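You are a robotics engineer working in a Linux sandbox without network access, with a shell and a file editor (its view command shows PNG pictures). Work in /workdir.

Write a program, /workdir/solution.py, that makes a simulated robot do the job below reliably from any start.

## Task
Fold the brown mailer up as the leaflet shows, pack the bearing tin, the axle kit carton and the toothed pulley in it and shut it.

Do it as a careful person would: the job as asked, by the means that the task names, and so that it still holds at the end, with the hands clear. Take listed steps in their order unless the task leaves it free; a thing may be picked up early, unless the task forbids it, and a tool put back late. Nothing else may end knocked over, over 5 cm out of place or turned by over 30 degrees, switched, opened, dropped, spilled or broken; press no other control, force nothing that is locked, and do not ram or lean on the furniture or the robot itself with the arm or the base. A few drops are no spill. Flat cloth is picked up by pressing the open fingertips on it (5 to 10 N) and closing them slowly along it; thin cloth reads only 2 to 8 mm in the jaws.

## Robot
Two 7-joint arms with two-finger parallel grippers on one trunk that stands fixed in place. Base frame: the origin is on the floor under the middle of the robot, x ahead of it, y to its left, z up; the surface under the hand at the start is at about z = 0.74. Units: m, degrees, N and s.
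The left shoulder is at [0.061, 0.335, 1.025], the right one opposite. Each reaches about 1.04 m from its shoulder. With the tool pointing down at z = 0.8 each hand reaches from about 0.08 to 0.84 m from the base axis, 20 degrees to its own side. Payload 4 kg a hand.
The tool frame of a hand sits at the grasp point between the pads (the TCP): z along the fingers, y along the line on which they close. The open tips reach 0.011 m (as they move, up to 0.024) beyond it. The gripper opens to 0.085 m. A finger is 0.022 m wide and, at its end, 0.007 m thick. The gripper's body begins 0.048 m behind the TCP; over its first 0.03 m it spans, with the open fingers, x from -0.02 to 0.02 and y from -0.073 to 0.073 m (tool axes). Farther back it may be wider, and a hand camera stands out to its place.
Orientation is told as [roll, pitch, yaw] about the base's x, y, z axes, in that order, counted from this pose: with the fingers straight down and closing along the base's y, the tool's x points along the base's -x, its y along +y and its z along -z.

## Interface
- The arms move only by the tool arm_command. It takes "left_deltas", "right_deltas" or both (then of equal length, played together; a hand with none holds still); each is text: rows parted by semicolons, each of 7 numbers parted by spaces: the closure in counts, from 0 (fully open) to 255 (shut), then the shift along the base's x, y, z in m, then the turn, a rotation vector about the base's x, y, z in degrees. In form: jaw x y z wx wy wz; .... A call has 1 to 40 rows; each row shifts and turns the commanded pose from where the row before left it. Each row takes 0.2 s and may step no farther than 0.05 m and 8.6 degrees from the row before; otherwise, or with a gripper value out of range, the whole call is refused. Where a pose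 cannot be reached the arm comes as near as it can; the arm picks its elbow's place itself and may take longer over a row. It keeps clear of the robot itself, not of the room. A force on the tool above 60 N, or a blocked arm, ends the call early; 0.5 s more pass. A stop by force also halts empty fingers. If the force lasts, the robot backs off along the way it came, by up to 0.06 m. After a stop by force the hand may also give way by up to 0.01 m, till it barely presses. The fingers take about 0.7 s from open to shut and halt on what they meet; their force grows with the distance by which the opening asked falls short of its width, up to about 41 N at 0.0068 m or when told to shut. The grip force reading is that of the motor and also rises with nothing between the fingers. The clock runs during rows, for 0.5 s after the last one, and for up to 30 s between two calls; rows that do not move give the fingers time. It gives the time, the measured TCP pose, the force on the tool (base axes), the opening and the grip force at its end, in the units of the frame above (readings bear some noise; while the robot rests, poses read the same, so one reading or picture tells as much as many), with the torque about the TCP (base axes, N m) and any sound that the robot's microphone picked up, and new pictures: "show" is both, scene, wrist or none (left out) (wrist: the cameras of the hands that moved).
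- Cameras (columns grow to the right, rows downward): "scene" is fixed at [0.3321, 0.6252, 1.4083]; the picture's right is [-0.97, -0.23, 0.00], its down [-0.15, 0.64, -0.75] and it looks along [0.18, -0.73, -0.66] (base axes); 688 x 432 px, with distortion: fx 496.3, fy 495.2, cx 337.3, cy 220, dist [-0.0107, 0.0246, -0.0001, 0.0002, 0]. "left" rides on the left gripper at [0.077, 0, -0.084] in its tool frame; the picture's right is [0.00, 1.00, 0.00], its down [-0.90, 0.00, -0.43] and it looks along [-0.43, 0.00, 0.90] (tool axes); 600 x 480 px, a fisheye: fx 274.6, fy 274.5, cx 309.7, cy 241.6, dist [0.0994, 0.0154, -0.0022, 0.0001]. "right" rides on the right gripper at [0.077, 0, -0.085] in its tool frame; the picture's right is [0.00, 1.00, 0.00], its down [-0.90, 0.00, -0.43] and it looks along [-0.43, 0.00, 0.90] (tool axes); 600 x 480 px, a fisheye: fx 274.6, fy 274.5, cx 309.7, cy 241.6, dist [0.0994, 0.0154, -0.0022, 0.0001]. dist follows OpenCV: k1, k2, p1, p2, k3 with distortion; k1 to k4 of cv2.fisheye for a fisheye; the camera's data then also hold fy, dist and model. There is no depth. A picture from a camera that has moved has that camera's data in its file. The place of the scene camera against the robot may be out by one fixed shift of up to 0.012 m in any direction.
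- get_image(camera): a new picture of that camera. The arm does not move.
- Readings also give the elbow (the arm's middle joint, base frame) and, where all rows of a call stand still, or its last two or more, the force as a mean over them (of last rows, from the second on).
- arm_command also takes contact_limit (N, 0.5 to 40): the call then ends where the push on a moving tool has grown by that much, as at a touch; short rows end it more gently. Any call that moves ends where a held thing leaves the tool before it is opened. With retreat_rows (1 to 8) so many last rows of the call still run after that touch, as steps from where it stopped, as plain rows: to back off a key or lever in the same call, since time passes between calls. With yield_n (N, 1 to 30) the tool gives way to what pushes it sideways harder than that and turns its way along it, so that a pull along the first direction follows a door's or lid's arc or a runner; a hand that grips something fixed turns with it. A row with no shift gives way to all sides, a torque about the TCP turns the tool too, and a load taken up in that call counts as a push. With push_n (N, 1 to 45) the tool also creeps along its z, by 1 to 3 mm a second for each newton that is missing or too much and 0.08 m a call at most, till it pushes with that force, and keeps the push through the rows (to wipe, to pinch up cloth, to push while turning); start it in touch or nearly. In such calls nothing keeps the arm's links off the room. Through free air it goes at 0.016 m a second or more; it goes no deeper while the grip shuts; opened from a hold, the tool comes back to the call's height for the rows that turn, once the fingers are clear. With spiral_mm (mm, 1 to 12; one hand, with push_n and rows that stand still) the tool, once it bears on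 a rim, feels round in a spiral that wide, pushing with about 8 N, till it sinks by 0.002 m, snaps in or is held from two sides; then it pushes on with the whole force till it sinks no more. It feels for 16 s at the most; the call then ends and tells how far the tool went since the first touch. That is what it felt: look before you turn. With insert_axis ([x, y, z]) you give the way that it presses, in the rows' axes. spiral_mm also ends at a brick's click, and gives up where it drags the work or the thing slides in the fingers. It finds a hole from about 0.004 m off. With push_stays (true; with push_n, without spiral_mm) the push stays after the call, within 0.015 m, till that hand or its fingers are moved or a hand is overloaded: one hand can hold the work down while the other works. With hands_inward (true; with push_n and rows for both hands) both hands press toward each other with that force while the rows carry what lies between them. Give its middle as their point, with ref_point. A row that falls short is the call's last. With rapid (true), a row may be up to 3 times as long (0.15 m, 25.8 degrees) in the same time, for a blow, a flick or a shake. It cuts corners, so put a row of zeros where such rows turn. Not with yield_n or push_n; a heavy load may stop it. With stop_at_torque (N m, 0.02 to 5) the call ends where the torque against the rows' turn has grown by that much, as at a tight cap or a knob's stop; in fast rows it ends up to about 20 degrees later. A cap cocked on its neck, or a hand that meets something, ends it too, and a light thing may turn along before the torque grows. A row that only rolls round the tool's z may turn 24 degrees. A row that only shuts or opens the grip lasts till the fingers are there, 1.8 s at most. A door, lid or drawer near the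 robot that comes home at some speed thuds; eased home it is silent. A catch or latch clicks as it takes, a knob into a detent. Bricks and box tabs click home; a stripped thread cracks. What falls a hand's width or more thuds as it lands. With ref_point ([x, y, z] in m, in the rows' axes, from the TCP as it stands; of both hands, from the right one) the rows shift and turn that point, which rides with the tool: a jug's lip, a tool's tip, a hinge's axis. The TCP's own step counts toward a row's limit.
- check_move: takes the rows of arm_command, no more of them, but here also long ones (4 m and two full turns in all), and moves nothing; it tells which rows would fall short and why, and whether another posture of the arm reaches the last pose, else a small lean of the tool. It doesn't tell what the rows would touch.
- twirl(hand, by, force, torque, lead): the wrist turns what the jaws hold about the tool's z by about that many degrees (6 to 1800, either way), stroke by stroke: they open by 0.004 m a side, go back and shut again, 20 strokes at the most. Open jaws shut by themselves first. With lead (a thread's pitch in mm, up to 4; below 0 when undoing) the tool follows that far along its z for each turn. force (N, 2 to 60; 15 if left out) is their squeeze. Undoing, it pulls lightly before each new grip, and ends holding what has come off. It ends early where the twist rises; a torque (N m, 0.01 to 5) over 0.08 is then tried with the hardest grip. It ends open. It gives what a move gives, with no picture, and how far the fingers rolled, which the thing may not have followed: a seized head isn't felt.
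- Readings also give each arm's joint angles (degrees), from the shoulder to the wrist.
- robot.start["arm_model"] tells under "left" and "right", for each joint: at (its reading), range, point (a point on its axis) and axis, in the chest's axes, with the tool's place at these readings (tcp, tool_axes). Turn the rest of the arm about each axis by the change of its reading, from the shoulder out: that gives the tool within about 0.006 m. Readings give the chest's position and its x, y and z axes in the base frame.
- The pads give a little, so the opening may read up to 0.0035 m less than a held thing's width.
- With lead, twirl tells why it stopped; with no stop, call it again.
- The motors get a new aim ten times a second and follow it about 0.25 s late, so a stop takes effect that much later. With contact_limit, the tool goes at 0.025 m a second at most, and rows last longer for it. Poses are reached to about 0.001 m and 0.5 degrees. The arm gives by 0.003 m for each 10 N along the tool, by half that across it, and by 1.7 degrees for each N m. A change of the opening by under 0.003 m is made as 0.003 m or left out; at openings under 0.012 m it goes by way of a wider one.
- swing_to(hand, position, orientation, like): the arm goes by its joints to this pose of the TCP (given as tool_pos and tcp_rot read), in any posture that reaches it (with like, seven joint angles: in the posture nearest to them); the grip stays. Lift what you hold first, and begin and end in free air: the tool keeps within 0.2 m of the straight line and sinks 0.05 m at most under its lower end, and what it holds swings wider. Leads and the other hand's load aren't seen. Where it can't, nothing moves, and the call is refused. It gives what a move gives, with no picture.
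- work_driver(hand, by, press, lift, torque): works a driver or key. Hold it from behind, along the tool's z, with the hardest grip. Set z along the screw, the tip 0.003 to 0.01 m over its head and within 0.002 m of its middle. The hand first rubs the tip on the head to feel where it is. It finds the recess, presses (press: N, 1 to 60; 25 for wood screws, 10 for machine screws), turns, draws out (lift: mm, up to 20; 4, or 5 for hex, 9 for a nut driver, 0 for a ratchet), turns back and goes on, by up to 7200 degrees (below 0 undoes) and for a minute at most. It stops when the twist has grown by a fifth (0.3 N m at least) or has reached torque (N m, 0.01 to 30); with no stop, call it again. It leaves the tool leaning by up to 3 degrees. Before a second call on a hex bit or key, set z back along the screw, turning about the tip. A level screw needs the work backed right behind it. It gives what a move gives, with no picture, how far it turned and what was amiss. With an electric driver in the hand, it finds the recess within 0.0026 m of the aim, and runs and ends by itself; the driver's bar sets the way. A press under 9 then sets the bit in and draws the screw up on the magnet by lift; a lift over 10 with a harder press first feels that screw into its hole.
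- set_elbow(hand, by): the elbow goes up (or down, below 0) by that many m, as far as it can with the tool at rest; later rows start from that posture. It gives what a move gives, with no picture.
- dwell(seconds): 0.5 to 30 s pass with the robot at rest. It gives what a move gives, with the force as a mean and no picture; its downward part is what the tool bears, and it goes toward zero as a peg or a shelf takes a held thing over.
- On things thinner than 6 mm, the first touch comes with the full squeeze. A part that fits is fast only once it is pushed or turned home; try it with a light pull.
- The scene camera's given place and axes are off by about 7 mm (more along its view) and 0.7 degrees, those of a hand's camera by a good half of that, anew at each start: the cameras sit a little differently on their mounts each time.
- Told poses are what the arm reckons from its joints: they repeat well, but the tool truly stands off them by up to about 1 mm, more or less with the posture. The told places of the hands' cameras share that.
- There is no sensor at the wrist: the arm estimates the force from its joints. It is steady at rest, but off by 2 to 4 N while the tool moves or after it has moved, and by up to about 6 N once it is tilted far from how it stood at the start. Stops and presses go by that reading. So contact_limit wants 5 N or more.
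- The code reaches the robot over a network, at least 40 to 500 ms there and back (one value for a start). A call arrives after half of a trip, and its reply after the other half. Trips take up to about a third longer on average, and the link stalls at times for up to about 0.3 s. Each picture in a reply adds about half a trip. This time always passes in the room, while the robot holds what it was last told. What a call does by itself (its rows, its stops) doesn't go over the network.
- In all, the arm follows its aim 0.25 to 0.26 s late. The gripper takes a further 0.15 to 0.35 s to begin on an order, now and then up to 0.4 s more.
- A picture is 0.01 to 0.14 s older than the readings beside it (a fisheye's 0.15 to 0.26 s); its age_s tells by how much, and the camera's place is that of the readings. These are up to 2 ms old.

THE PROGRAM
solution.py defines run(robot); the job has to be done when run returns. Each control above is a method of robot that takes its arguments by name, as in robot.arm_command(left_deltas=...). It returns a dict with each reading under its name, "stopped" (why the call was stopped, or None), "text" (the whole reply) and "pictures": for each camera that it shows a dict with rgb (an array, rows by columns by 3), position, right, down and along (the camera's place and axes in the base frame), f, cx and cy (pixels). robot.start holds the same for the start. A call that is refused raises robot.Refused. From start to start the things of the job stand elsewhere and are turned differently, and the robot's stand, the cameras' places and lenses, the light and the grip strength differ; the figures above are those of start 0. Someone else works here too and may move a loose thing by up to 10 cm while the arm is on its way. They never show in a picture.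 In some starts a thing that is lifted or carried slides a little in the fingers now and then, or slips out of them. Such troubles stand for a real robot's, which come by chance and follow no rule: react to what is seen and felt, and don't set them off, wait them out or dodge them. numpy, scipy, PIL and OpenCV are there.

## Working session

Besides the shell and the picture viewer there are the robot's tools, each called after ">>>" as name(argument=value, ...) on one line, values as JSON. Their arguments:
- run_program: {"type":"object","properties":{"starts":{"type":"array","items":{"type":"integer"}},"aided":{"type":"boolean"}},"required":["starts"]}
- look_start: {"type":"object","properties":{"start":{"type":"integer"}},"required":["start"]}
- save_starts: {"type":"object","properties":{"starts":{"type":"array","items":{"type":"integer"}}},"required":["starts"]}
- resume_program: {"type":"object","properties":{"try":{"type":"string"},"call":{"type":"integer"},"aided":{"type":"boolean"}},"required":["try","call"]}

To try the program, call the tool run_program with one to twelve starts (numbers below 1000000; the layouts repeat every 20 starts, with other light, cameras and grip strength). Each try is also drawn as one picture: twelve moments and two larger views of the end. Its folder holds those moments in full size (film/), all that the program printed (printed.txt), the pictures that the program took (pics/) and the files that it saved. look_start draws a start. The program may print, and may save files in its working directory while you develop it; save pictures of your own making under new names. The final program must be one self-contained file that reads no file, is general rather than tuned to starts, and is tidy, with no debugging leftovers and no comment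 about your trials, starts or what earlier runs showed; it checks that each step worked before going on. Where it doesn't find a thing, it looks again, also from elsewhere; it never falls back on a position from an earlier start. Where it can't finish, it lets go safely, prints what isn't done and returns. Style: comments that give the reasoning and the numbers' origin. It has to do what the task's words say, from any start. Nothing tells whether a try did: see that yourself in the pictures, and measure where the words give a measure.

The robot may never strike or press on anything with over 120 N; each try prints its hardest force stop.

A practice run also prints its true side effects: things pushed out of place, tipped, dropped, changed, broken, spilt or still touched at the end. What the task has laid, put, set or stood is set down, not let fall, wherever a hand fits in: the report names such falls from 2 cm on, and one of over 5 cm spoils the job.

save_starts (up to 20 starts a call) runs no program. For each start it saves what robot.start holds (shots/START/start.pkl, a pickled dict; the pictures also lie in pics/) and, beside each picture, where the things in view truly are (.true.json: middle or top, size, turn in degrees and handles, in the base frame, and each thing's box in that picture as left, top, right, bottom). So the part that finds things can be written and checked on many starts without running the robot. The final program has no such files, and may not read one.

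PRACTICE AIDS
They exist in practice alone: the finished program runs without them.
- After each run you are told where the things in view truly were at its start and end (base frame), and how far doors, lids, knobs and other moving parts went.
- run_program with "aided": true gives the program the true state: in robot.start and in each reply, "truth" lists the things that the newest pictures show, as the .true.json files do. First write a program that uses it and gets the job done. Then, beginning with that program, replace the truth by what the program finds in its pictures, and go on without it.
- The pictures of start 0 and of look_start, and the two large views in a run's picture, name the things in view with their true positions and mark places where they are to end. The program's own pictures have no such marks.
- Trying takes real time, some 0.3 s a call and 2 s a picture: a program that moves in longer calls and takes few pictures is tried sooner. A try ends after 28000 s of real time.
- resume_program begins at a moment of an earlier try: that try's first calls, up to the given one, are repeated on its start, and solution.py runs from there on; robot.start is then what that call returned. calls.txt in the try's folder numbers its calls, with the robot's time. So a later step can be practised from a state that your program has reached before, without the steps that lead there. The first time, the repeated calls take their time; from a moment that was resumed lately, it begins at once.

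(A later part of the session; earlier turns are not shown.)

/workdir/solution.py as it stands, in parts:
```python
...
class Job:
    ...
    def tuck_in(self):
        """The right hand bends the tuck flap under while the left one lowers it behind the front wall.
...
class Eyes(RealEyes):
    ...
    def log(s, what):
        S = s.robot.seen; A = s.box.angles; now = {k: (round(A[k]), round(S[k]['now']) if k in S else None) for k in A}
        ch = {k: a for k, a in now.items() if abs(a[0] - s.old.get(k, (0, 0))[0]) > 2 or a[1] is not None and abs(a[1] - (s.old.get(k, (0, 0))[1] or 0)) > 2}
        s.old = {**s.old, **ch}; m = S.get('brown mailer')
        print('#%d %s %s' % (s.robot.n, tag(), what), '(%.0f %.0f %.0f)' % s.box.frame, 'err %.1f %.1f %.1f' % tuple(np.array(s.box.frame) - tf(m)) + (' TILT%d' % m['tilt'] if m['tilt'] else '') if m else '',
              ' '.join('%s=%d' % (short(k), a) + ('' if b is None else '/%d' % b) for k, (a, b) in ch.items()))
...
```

>>> run_program(starts=[44,45,46,47], aided=true)

```text
start 44: the program ran to its end; ended at 796 s after 307 calls; force stops 0; side effects: none; picture: runs/039_start44/film.png
truly, at the start (base frame, m): brown mailer middle [0.435, 0.016, 0.741], turned -5.0 degrees; bearing tin middle [0.353, 0.375, 0.748], turned -66.0 degrees; brown mailer inside top [0.435, 0.02, 0.743], turned -5.0 degrees; axle kit carton middle [0.319, -0.217, 0.748], turned 109.0 degrees; toothed pulley middle [0.406, -0.261, 0.748], turned -117.0 degrees; brown mailer lid middle [0.45, 0.196, 0.741], turned to -0.0 degrees (shut 90.0, open 0.0); brown mailer left lid wing middle [0.347, 0.204, 0.741], turned to 0.0 degrees (shut 90.0, open 0.0); brown mailer back wall middle [0.442, 0.107, 0.741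], turned to -0.0 degrees (shut 90.0, open 0.0); brown mailer tuck flap middle [0.456, 0.281, 0.741], turned to -0.0 degrees (shut 90.0, open 0.0); brown mailer front wall middle [0.428, -0.075, 0.741], turned to 0.0 degrees (shut 90.0, open 0.0); brown mailer left back ear middle [0.332, 0.114, 0.741], turned to 0.0 degrees (shut 90.0, open 0.0); brown mailer right lid wing middle [0.552, 0.187, 0.741], turned to 0.0 degrees (shut 90.0, open 0.0); brown mailer right front ear middle [0.538, -0.082, 0.741], turned to -0.0 degrees (shut 90.0, open 0.0); brown mailer left front ear middle [0.318, -0.065, 0.741], turned to -0.0 degrees (shut 90.0, open 0.0); brown mailer right back ear middle [0.552, 0.096, 0.741], turned to 0.0 degrees (shut 90.0, open 0.0); brown mailer left outer wall middle [0.312, 0.026, 0.741], turned to -0.0 degrees (shut 90.0, open 0.0)
truly, at the end (base frame, m): brown mailer left wall top middle [0.485, 0.091, 0.81], turned to 92.6 degrees (shut 90.0, open 0.0); brown mailer right wall top middle [0.487, -0.079, 0.81], turned to 90.8 degrees (shut 90.0, open 0.0); brown mailer left outer wall middle [0.485, 0.094, 0.776], turned to 89.6 degrees (shut 90.0, open 0.0); brown mailer right outer wall middle [0.487, -0.083, 0.776], turned to 89.6 degrees (shut 90.0, open 0.0); brown mailer left inner wall middle [0.485, 0.087, 0.776], turned to 86.8 degrees (shut 90.0, open 0.0); brown mailer right inner wall middle [0.487, -0.076, 0.776], turned to 88.6 degrees (shut 90.0, open 0.0); brown mailer right lid wing middle [0.488, -0.069, 0.783], turned to 96.0 degrees (shut 90.0, open 0.0); brown mailer left lid wing middle [0.487, 0.077, 0.783], turned to 103.2 degrees (shut 90.0, open 0.0); brown mailer lid middle [0.486, 0.006, 0.808], turned to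 91.5 degrees (shut 90.0, open 0.0); brown mailer front wall middle [0.429, 0.005, 0.776], turned to 89.4 degrees (shut 90.0, open 0.0); brown mailer back wall middle [0.542, 0.006, 0.776], turned to 90.9 degrees (shut 90.0, open 0.0); mailer leaflet middle [0.832, 0.112, 0.873], turned -100.0 degrees
truly, parts that move: brown mailer lid turns from 90 (shut) to 0 (open) degrees: -0 at the start, -0.5 to 91.5 on the way, 91.5 at the end; brown mailer left lid wing turns from 90 (shut) to 0 (open) degrees: 0 at the start, 0 to 172 on the way, 103.2 at the end; brown mailer back wall turns from 90 (shut) to 0 (open) degrees: -0 at the start, -0.1 to 144.7 on the way, 90.9 at the end; brown mailer tuck flap turns from 90 (shut) to 0 (open) degrees: -0 at the start, -0 to 115 on the way, 88.1 at the end; brown mailer front wall turns from 90 (shut) to 0 (open) degrees: 0 at the start, 0 to 144.6 on the way, 89.4 at the end; brown mailer left back ear turns from 90 (shut) to 0 (open) degrees: 0 at the start, -19.5 to 163.3 on the way, 89.7 at the end; brown mailer right lid wing turns from 90 (shut) to 0 (open) degrees: 0 at the start, 0 to 162.7 on the way, 96 at the end; brown mailer right front ear turns from 90 (shut) to 0 (open) degrees: -0 at the start, -25.7 to 163 on the way, 89.5 at the end
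DONE

start 45: the program ran to its end; ended at 794 s after 312 calls; force stops 0; side effects: none; picture: runs/039_start45/film.png
truly, at the start (base frame, m): brown mailer middle [0.524, 0.109, 0.741], turned -156.0 degrees; bearing tin middle [0.456, 0.397, 0.748], turned -64.0 degrees; brown mailer inside top [0.526, 0.105, 0.743], turned -156.0 degrees; axle kit carton middle [0.396, -0.254, 0.748], turned 134.0 degrees; toothed pulley middle [0.505, -0.194, 0.748], turned -82.0 degrees; brown mailer right lid wing middle [0.504, -0.098, 0.741], turned to 0.0 degrees (shut 90.0, open 0.0); brown mailer tuck flap middle [0.633, -0.134, 0.741], turned to -0.0 degrees (shut 90.0, open 0.0); brown mailer front wall middle [0.487, 0.192, 0.741], turned to 0.0 degrees (shut 90.0, open 0.0); brown mailer lid middle [0.598, -0.056, 0.741], turned to -0.0 degrees (shut 90.0, open 0.0); brown mailer left front ear middle [0.588, 0.236, 0.741], turned to -0.0 degrees (shut 90.0, open 0.0); brown mailer right back ear middle [0.46, -0.018, 0.741], turned to 0.0 degrees (shut 90.0, open 0.0); brown mailer right front ear middle [0.387, 0.146, 0.741], turned to -0.0 degrees (shut 90.0, open 0.0); brown mailer back wall middle [0.562, 0.026, 0.741], turned to -0.0 degrees (shut 90.0, open 0.0); brown mailer left outer wall middle [0.637, 0.159, 0.741], turned to -0.0 degrees (shut 90.0, open 0.0); brown mailer left wall top middle [0.671, 0.175, 0.741], turned to 0.0 degrees (shut 90.0, open 0.0); brown mailer right outer wall middle [0.412, 0.059, 0.741], turned to -0.0 degrees (shut 90.0, open 0.0)
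truly, at the end (base frame, m): brown mailer left wall top middle [0.478, 0.092, 0.81], turned to 92.8 degrees (shut 90.0, open 0.0); brown mailer right wall top middle [0.479, -0.078, 0.811], turned to 90.3 degrees (shut 90.0, open 0.0); brown mailer left outer wall middle [0.478, 0.096, 0.776], turned to 89.6 degrees (shut 90.0, open 0.0); brown mailer right outer wall middle [0.479, -0.081, 0.776], turned to 89.6 degrees (shut 90.0, open 0.0); brown mailer left inner wall middle [0.478, 0.088, 0.776], turned to 86.6 degrees (shut 90.0, open 0.0); brown mailer left lid wing middle [0.48, 0.078, 0.783], turned to 103.2 degrees (shut 90.0, open 0.0); brown mailer right inner wall middle [0.479, -0.074, 0.777], turned to 89.1 degrees (shut 90.0, open 0.0); brown mailer right lid wing middle [0.481, -0.069, 0.783], turned to 93.1 degrees (shut 90.0, open 0.0); brown mailer lid middle [0.479, 0.007, 0.808], turned to 91.4 degrees (shut 90.0, open 0.0); brown mailer front wall middle [0.422, 0.007, 0.776], turned to 89.4 degrees (shut 90.0, open 0.0); brown mailer back wall middle [0.534, 0.008, 0.776], turned to 91.0 degrees (shut 90.0, open 0.0)
truly, parts that move: brown mailer right lid wing turns from 90 (shut) to 0 (open) degrees: 0 at the start, 0 to 159.3 on the way, 93.1 at the end; brown mailer tuck flap turns from 90 (shut) to 0 (open) degrees: -0 at the start, -0 to 121 on the way, 88.1 at the end; brown mailer front wall turns from 90 (shut) to 0 (open) degrees: 0 at the start, 0 to 144.5 on the way, 89.4 at the end; brown mailer lid turns from 90 (shut) to 0 (open) degrees: -0 at the start, -0.4 to 91.5 on the way, 91.4 at the end; brown mailer left front ear turns from 90 (shut) to 0 (open) degrees: -0 at the start, -18.1 to 168.3 on the way, 89.6 at the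 end; brown mailer right back ear turns from 90 (shut) to 0 (open) degrees: 0 at the start, -25.5 to 157.4 on the way, 89.5 at the end; brown mailer right front ear turns from 90 (shut) to 0 (open) degrees: -0 at the start, -25.8 to 164.3 on the way, 89.5 at the end; brown mailer back wall turns from 90 (shut) to 0 (open) degrees: -0 at the start, -0.1 to 144.5 on the way, 91 at the end
DONE

start 46: the program ran to its end; ended at 740 s after 307 calls; force stops 0; side effects: none; picture: runs/039_start46/film.png
truly, at the start (base frame, m): brown mailer middle [0.514, -0.091, 0.741], turned -119.0 degrees; bearing tin middle [0.473, 0.263, 0.748], turned -96.0 degrees; brown mailer inside top [0.517, -0.093, 0.743], turned -119.0 degrees; axle kit carton middle [0.485, -0.393, 0.748], turned 66.0 degrees; toothed pulley middle [0.585, -0.37, 0.748], turned -58.0 degrees; brown mailer left outer wall middle [0.574, 0.016, 0.741], turned to -0.0 degrees (shut 90.0, open 0.0); brown mailer left wall top middle [0.592, 0.049, 0.741], turned to 0.0 degrees (shut 90.0, open 0.0); brown mailer left front ear middle [0.489, 0.049, 0.741], turned to -0.0 degrees (shut 90.0, open 0.0); brown mailer left inner wall middle [0.611, 0.082, 0.741], turned to 0.0 degrees (shut 90.0, open 0.0); brown mailer right inner wall middle [0.417, -0.264, 0.741], turned to 0.0 degrees (shut 90.0, open 0.0); brown mailer right wall top middle [0.435, -0.231, 0.741], turned to 0.0 degrees (shut 90.0, open 0.0); brown mailer left back ear middle [0.646, -0.039, 0.741], turned to 0.0 degrees (shut 90.0, open 0.0); brown mailer front wall middle [0.434, -0.047, 0.741], turned to 0.0 degrees (shut 90.0, open 0.0); brown mailer right outer wall middle [0.453, -0.198, 0.741], turned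 to -0.0 degrees (shut 90.0, open 0.0); brown mailer right back ear middle [0.538, -0.231, 0.741], turned to 0.0 degrees (shut 90.0, open 0.0); brown mailer back wall middle [0.593, -0.136, 0.741], turned to -0.0 degrees (shut 90.0, open 0.0)
truly, at the end (base frame, m): brown mailer left wall top middle [0.477, 0.087, 0.81], turned to 92.6 degrees (shut 90.0, open 0.0); brown mailer right wall top middle [0.474, -0.083, 0.811], turned to 89.7 degrees (shut 90.0, open 0.0); brown mailer left outer wall middle [0.477, 0.091, 0.776], turned to 89.6 degrees (shut 90.0, open 0.0); brown mailer right outer wall middle [0.474, -0.086, 0.776], turned to 89.6 degrees (shut 90.0, open 0.0); brown mailer left inner wall middle [0.477, 0.084, 0.776], turned to 86.8 degrees (shut 90.0, open 0.0); brown mailer left lid wing middle [0.479, 0.073, 0.783], turned to 103.2 degrees (shut 90.0, open 0.0); brown mailer right inner wall middle [0.474, -0.079, 0.777], turned to 89.7 degrees (shut 90.0, open 0.0); brown mailer right lid wing middle [0.476, -0.074, 0.783], turned to 92.4 degrees (shut 90.0, open 0.0); brown mailer lid middle [0.476, 0.002, 0.808], turned to 91.5 degrees (shut 90.0, open 0.0); brown mailer front wall middle [0.419, 0.003, 0.776], turned to 89.4 degrees (shut 90.0, open 0.0); brown mailer back wall middle [0.532, 0.001, 0.776], turned to 90.9 degrees (shut 90.0, open 0.0)
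truly, parts that move: brown mailer left outer wall turns from 90 (shut) to 0 (open) degrees: -0 at the start, -1.4 to 90.4 on the way, 89.6 at the end; brown mailer left wall top turns from 90 (shut) to 0 (open) degrees: 0 at the start, -0.4 to 98.9 on the way, 92.6 at the end; brown mailer left front ear turns from 90 (shut) to 0 (open) degrees: -0 at the start, -19.2 to 168.1 on the way, 89.8 at the end; brown mailer left inner wall turns from 90 (shut) to 0 (open) degrees: 0 at the start, 0 to 109.4 on the way, 86.8 at the end; brown mailer right inner wall turns from 90 (shut) to 0 (open) degrees: 0 at the start, 0 to 111.4 on the way, 89.7 at the end; brown mailer right wall top turns from 90 (shut) to 0 (open) degrees: 0 at the start, -0.3 to 91.7 on the way, 89.7 at the end; brown mailer left back ear turns from 90 (shut) to 0 (open) degrees: 0 at the start, -19.3 to 164.7 on the way, 89.7 at the end; brown mailer front wall turns from 90 (shut) to 0 (open) degrees: 0 at the start, 0 to 90.3 on the way, 89.4 at the end
DONE

start 47: the program ran to its end; ended at 906 s after 338 calls; force stops 0; side effects: none; picture: runs/039_start47/film.png
truly, at the start (base frame, m): brown mailer middle [0.452, 0.142, 0.741], turned -68.0 degrees; bearing tin middle [0.41, 0.399, 0.748], turned -59.0 degrees; brown mailer inside top [0.456, 0.144, 0.743], turned -68.0 degrees; axle kit carton middle [0.356, -0.185, 0.748], turned -6.0 degrees; toothed pulley middle [0.479, -0.206, 0.748], turned -67.0 degrees; brown mailer left back ear middle [0.494, 0.278, 0.741], turned to 0.0 degrees (shut 90.0, open 0.0); brown mailer left lid wing middle [0.581, 0.305, 0.741], turned to 0.0 degrees (shut 90.0, open 0.0); brown mailer right inner wall middle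 [0.526, -0.041, 0.741], turned to 0.0 degrees (shut 90.0, open 0.0); brown mailer left wall top middle [0.392, 0.291, 0.741], turned to 0.0 degrees (shut 90.0, open 0.0); brown mailer left inner wall middle [0.378, 0.326, 0.741], turned to 0.0 degrees (shut 90.0, open 0.0); brown mailer left outer wall middle [0.406, 0.256, 0.741], turned to 0.0 degrees (shut 90.0, open 0.0); brown mailer right wall top middle [0.512, -0.007, 0.741], turned to 0.0 degrees (shut 90.0, open 0.0); brown mailer lid middle [0.619, 0.21, 0.741], turned to -0.0 degrees (shut 90.0, open 0.0); brown mailer back wall middle [0.536, 0.176, 0.741], turned to -0.0 degrees (shut 90.0, open 0.0); brown mailer right outer wall middle [0.498, 0.028, 0.741], turned to -0.0 degrees (shut 90.0, open 0.0); brown mailer right front ear middle [0.41, 0.007, 0.741], turned to -0.0 degrees (shut 90.0, open 0.0)
truly, at the end (base frame, m): brown mailer left wall top middle [0.477, 0.087, 0.81], turned to 92.8 degrees (shut 90.0, open 0.0); brown mailer right wall top middle [0.489, -0.083, 0.811], turned to 89.9 degrees (shut 90.0, open 0.0); brown mailer right outer wall middle [0.489, -0.086, 0.776], turned to 89.6 degrees (shut 90.0, open 0.0); brown mailer left outer wall middle [0.477, 0.091, 0.776], turned to 89.6 degrees (shut 90.0, open 0.0); brown mailer right inner wall middle [0.489, -0.079, 0.777], turned to 89.5 degrees (shut 90.0, open 0.0); brown mailer left inner wall middle [0.477, 0.084, 0.776], turned to 86.6 degrees (shut 90.0, open 0.0); brown mailer right lid wing middle [0.49, -0.071, 0.783], turned to 96.3 degrees (shut 90.0, open 0.0); brown mailer left lid wing middle [0.48, 0.074, 0.783], turned to 103.2 degrees (shut 90.0, open 0.0); brown mailer lid middle [0.484, 0.003, 0.808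], turned to 91.5 degrees (shut 90.0, open 0.0); brown mailer front wall middle [0.426, -0.001, 0.776], turned to 89.4 degrees (shut 90.0, open 0.0); brown mailer back wall middle [0.539, 0.006, 0.776], turned to 90.9 degrees (shut 90.0, open 0.0); mailer leaflet middle [0.852, 0.153, 0.873], turned -89.0 degrees
truly, parts that move: brown mailer left back ear turns from 90 (shut) to 0 (open) degrees: 0 at the start, -17.7 to 166.9 on the way, 89.6 at the end; brown mailer left lid wing turns from 90 (shut) to 0 (open) degrees: 0 at the start, 0 to 172 on the way, 103.2 at the end; brown mailer right inner wall turns from 90 (shut) to 0 (open) degrees: 0 at the start, 0 to 112.5 on the way, 89.5 at the end; brown mailer left wall top turns from 90 (shut) to 0 (open) degrees: 0 at the start, -0.3 to 99 on the way, 92.8 at the end; brown mailer left inner wall turns from 90 (shut) to 0 (open) degrees: 0 at the start, 0 to 107.6 on the way, 86.6 at the end; brown mailer left outer wall turns from 90 (shut) to 0 (open) degrees: 0 at the start, -1.5 to 90.4 on the way, 89.6 at the end; brown mailer right wall top turns from 90 (shut) to 0 (open) degrees: 0 at the start, -0.3 to 91.8 on the way, 89.9 at the end; brown mailer lid turns from 90 (shut) to 0 (open) degrees: -0 at the start, -0.9 to 91.5 on the way, 91.5 at the end
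DONE
```

```bash
cd /workdir; cat > dev/brief.sh <<'E'
#!/bin/bash
# brief.sh RUN : the notable lines of each start's log
for d in /workdir/runs/$1_start*; do echo "--- $(basename $d)"; grep -v "^edge\|^survey" $d/log.txt | grep "AGAIN\|TROUBLE\|LOST\|NOT FOUND\|lies at\|^home\|^lid\|^pinch\|TILT\|tilt\|STOP\|DONE\|tuck_in.*TF" | grep -v "left the tool\|STOP press_home\|^home .*click" | sed 's/left_tool_pos.*//' | cut -c1-130 | tr '\n' '|' | sed 's/|/ | /g'; echo; done
E
chmod +x dev/brief.sh; dev/brief.sh 039; cp solution.py src/good_039.py; sed -n '/== 2/,/== 4/p' runs/039_start46/log.txt | cut -c1-150
```

```text
--- 039_start44
#62 raise_wall 0% (395 0 -88) err 0.0 0.3 0.7 TILT1 BW=87/88 LBE=-8 | #93 raise_wall 0% (474 -1 -91) err 0.7 0.4 -0.2 TILT1 BW=82 FW=88/88 LFE=-8/-7 | pinch 9.1 | home2 25.9 [1.7 1.  4.1] [83.1 14.3 13.1] | pinch 9.1 | home2 26.200000000000003 [1.2 0.2 4.3] [-86.6  15.3  13.1] | bearing tin lies at -25.1 31.2 | axle kit carton lies at 37.6 3.9 | toothed pulley lies at -16.8 -17.3 | #297 look_at_lid<tuck_in 1% (485 2 -88) err 0.4 -0.3 0.3 lid=69/68 TF=104/104 | lid [  8.9 -38.9  68.3] [-0.9 -1.6  9.5] | DONE t=795 | 
--- 039_start45
#65 raise_wall 0% (467 -4 -91) err -0.1 -2.0 -0.2 TILT1 BW=87/88 LBE=-8 | #94 raise_wall 0% (472 -4 -90) err -0.1 -1.7 0.2 TILT1 BW=82 FW=88/88 LFE=-8/-7 | pinch 9.2 | home2 26.0 [1.4 0.1 4.3] [81.6 14.9 13.1] | pinch 9.2 | home2 25.6 [-6.1  4.8 33.3] [-81.9  14.1  12.5] | bearing tin lies at -23.6 31.5 | axle kit carton lies at 38.6 2.2 | toothed pulley lies at -16.1 -21.5 | #302 look_at_lid<tuck_in 1% (478 2 -88) err 0.1 -0.4 0.7 lid=68/67 TF=104/105 | lid [  9.  -39.1  68.5] [ 1.  -2.   9.6] | DONE t=793 | 
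--- 039_start46
#55 raise_wall 0% (471 -6 -90) err -0.3 -1.1 -0.4 TILT1 BW=87/88 LBE=-8 | pinch 9.2 | home2 26.4 [ 0.3 -1.3  1.6] [84.2 14.5 13.6] | pinch 9.2 | home2 26.0 [-0.3  0.5  2.3] [-81.9  14.6  13.7] | bearing tin lies at -21.7 29.6 | axle kit carton lies at 38.5 1.4 | toothed pulley lies at -15.8 -21.0 | #297 look_at_lid<tuck_in 0% (474 -4 -89) err -0.7 -2.6 0.3 lid=69/68 TF=104/104 | lid [  8.8 -39.2  68. ] [ 1.3 -3.   9.4] | DONE t=740 | 
--- 039_start47
#118 raise_wall 0% (470 -3 -88) err 0.0 -2.2 -0.2 TILT1 BW=82 FW=88/87 LFE=-8/-6 | pinch 9.2 | home2 26.4 [-0.1 -0.9  2.2] [82.4 14.5 13.5] | pinch 9.2 | home2 26.4 [-2.2  0.2  3.8] [-84.5  14.3  13.8] | bearing tin lies at -24.8 32.6 | axle kit carton lies at 40.5 2.1 | #301 lies_inside<pack toot NOT FOUND true (452 23 15) | toothed pulley lies at -17.7 -20.8 | #328 look_at_lid<tuck_in 1% (484 0 -85) err 0.7 -0.9 0.2 lid=68/68 TF=104/104 | lid [  7.9 -37.8  68.5] [-1.1 -5.4  8.5] | DONE t=904 | 
== 2 raise the back wall t=59 call=30
#32 get_ready<raise_wall 0% (468 -2 -90) err 0.4 -2.0 -0.4 
#35 hold_down<take_ear 0% (469 -2 -91) err 0.9 -1.9 -0.5 
#39 take_ear<raise_wall 0% (470 -5 -90) err 0.3 -2.0 0.5 
edge -0.1 [4.  0.6 0.5] [-0.9 -5.7  4.3]
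  #45 STOP withdraw<take_ear stopped in row 3 (left hand): the held thing left the tool; the comman
  #53 STOP withdraw<raise_wall stopped in row 3 (left hand): the held thing left the tool; the comman
#55 raise_wall 0% (471 -6 -90) err -0.3 -1.1 -0.4 TILT1 BW=87/88 LBE=-8
#60 raise_wall 0% (468 -2 -88) err -0.2 -1.7 -0.3 LBE=-9/-8
== 3 raise the front wall t=132 call=60
#63 get_ready<raise_wall 0% (467 -2 -88) err -0.6 -1.6 -0.3 
#66 hold_down<take_ear 0% (467 -2 -88) err -0.5 -1.9 -0.4 BW=85/85
#70 take_ear<raise_wall 0% (468 -4 -88) err -0.1 -3.0 -0.3 
edge -0.5 [3.8 0.5 0.1] [-0.1 -5.4  4.9]
#84 raise_wall 0% (469 -5 -89) err 0.2 -0.8 0.5 FW=88/88 LFE=-8/-8
#92 raise_wall 0% (470 -2 -91) err 0.2 -2.1 0.2 
== 4 fold the right ears in t=227 call=92
```

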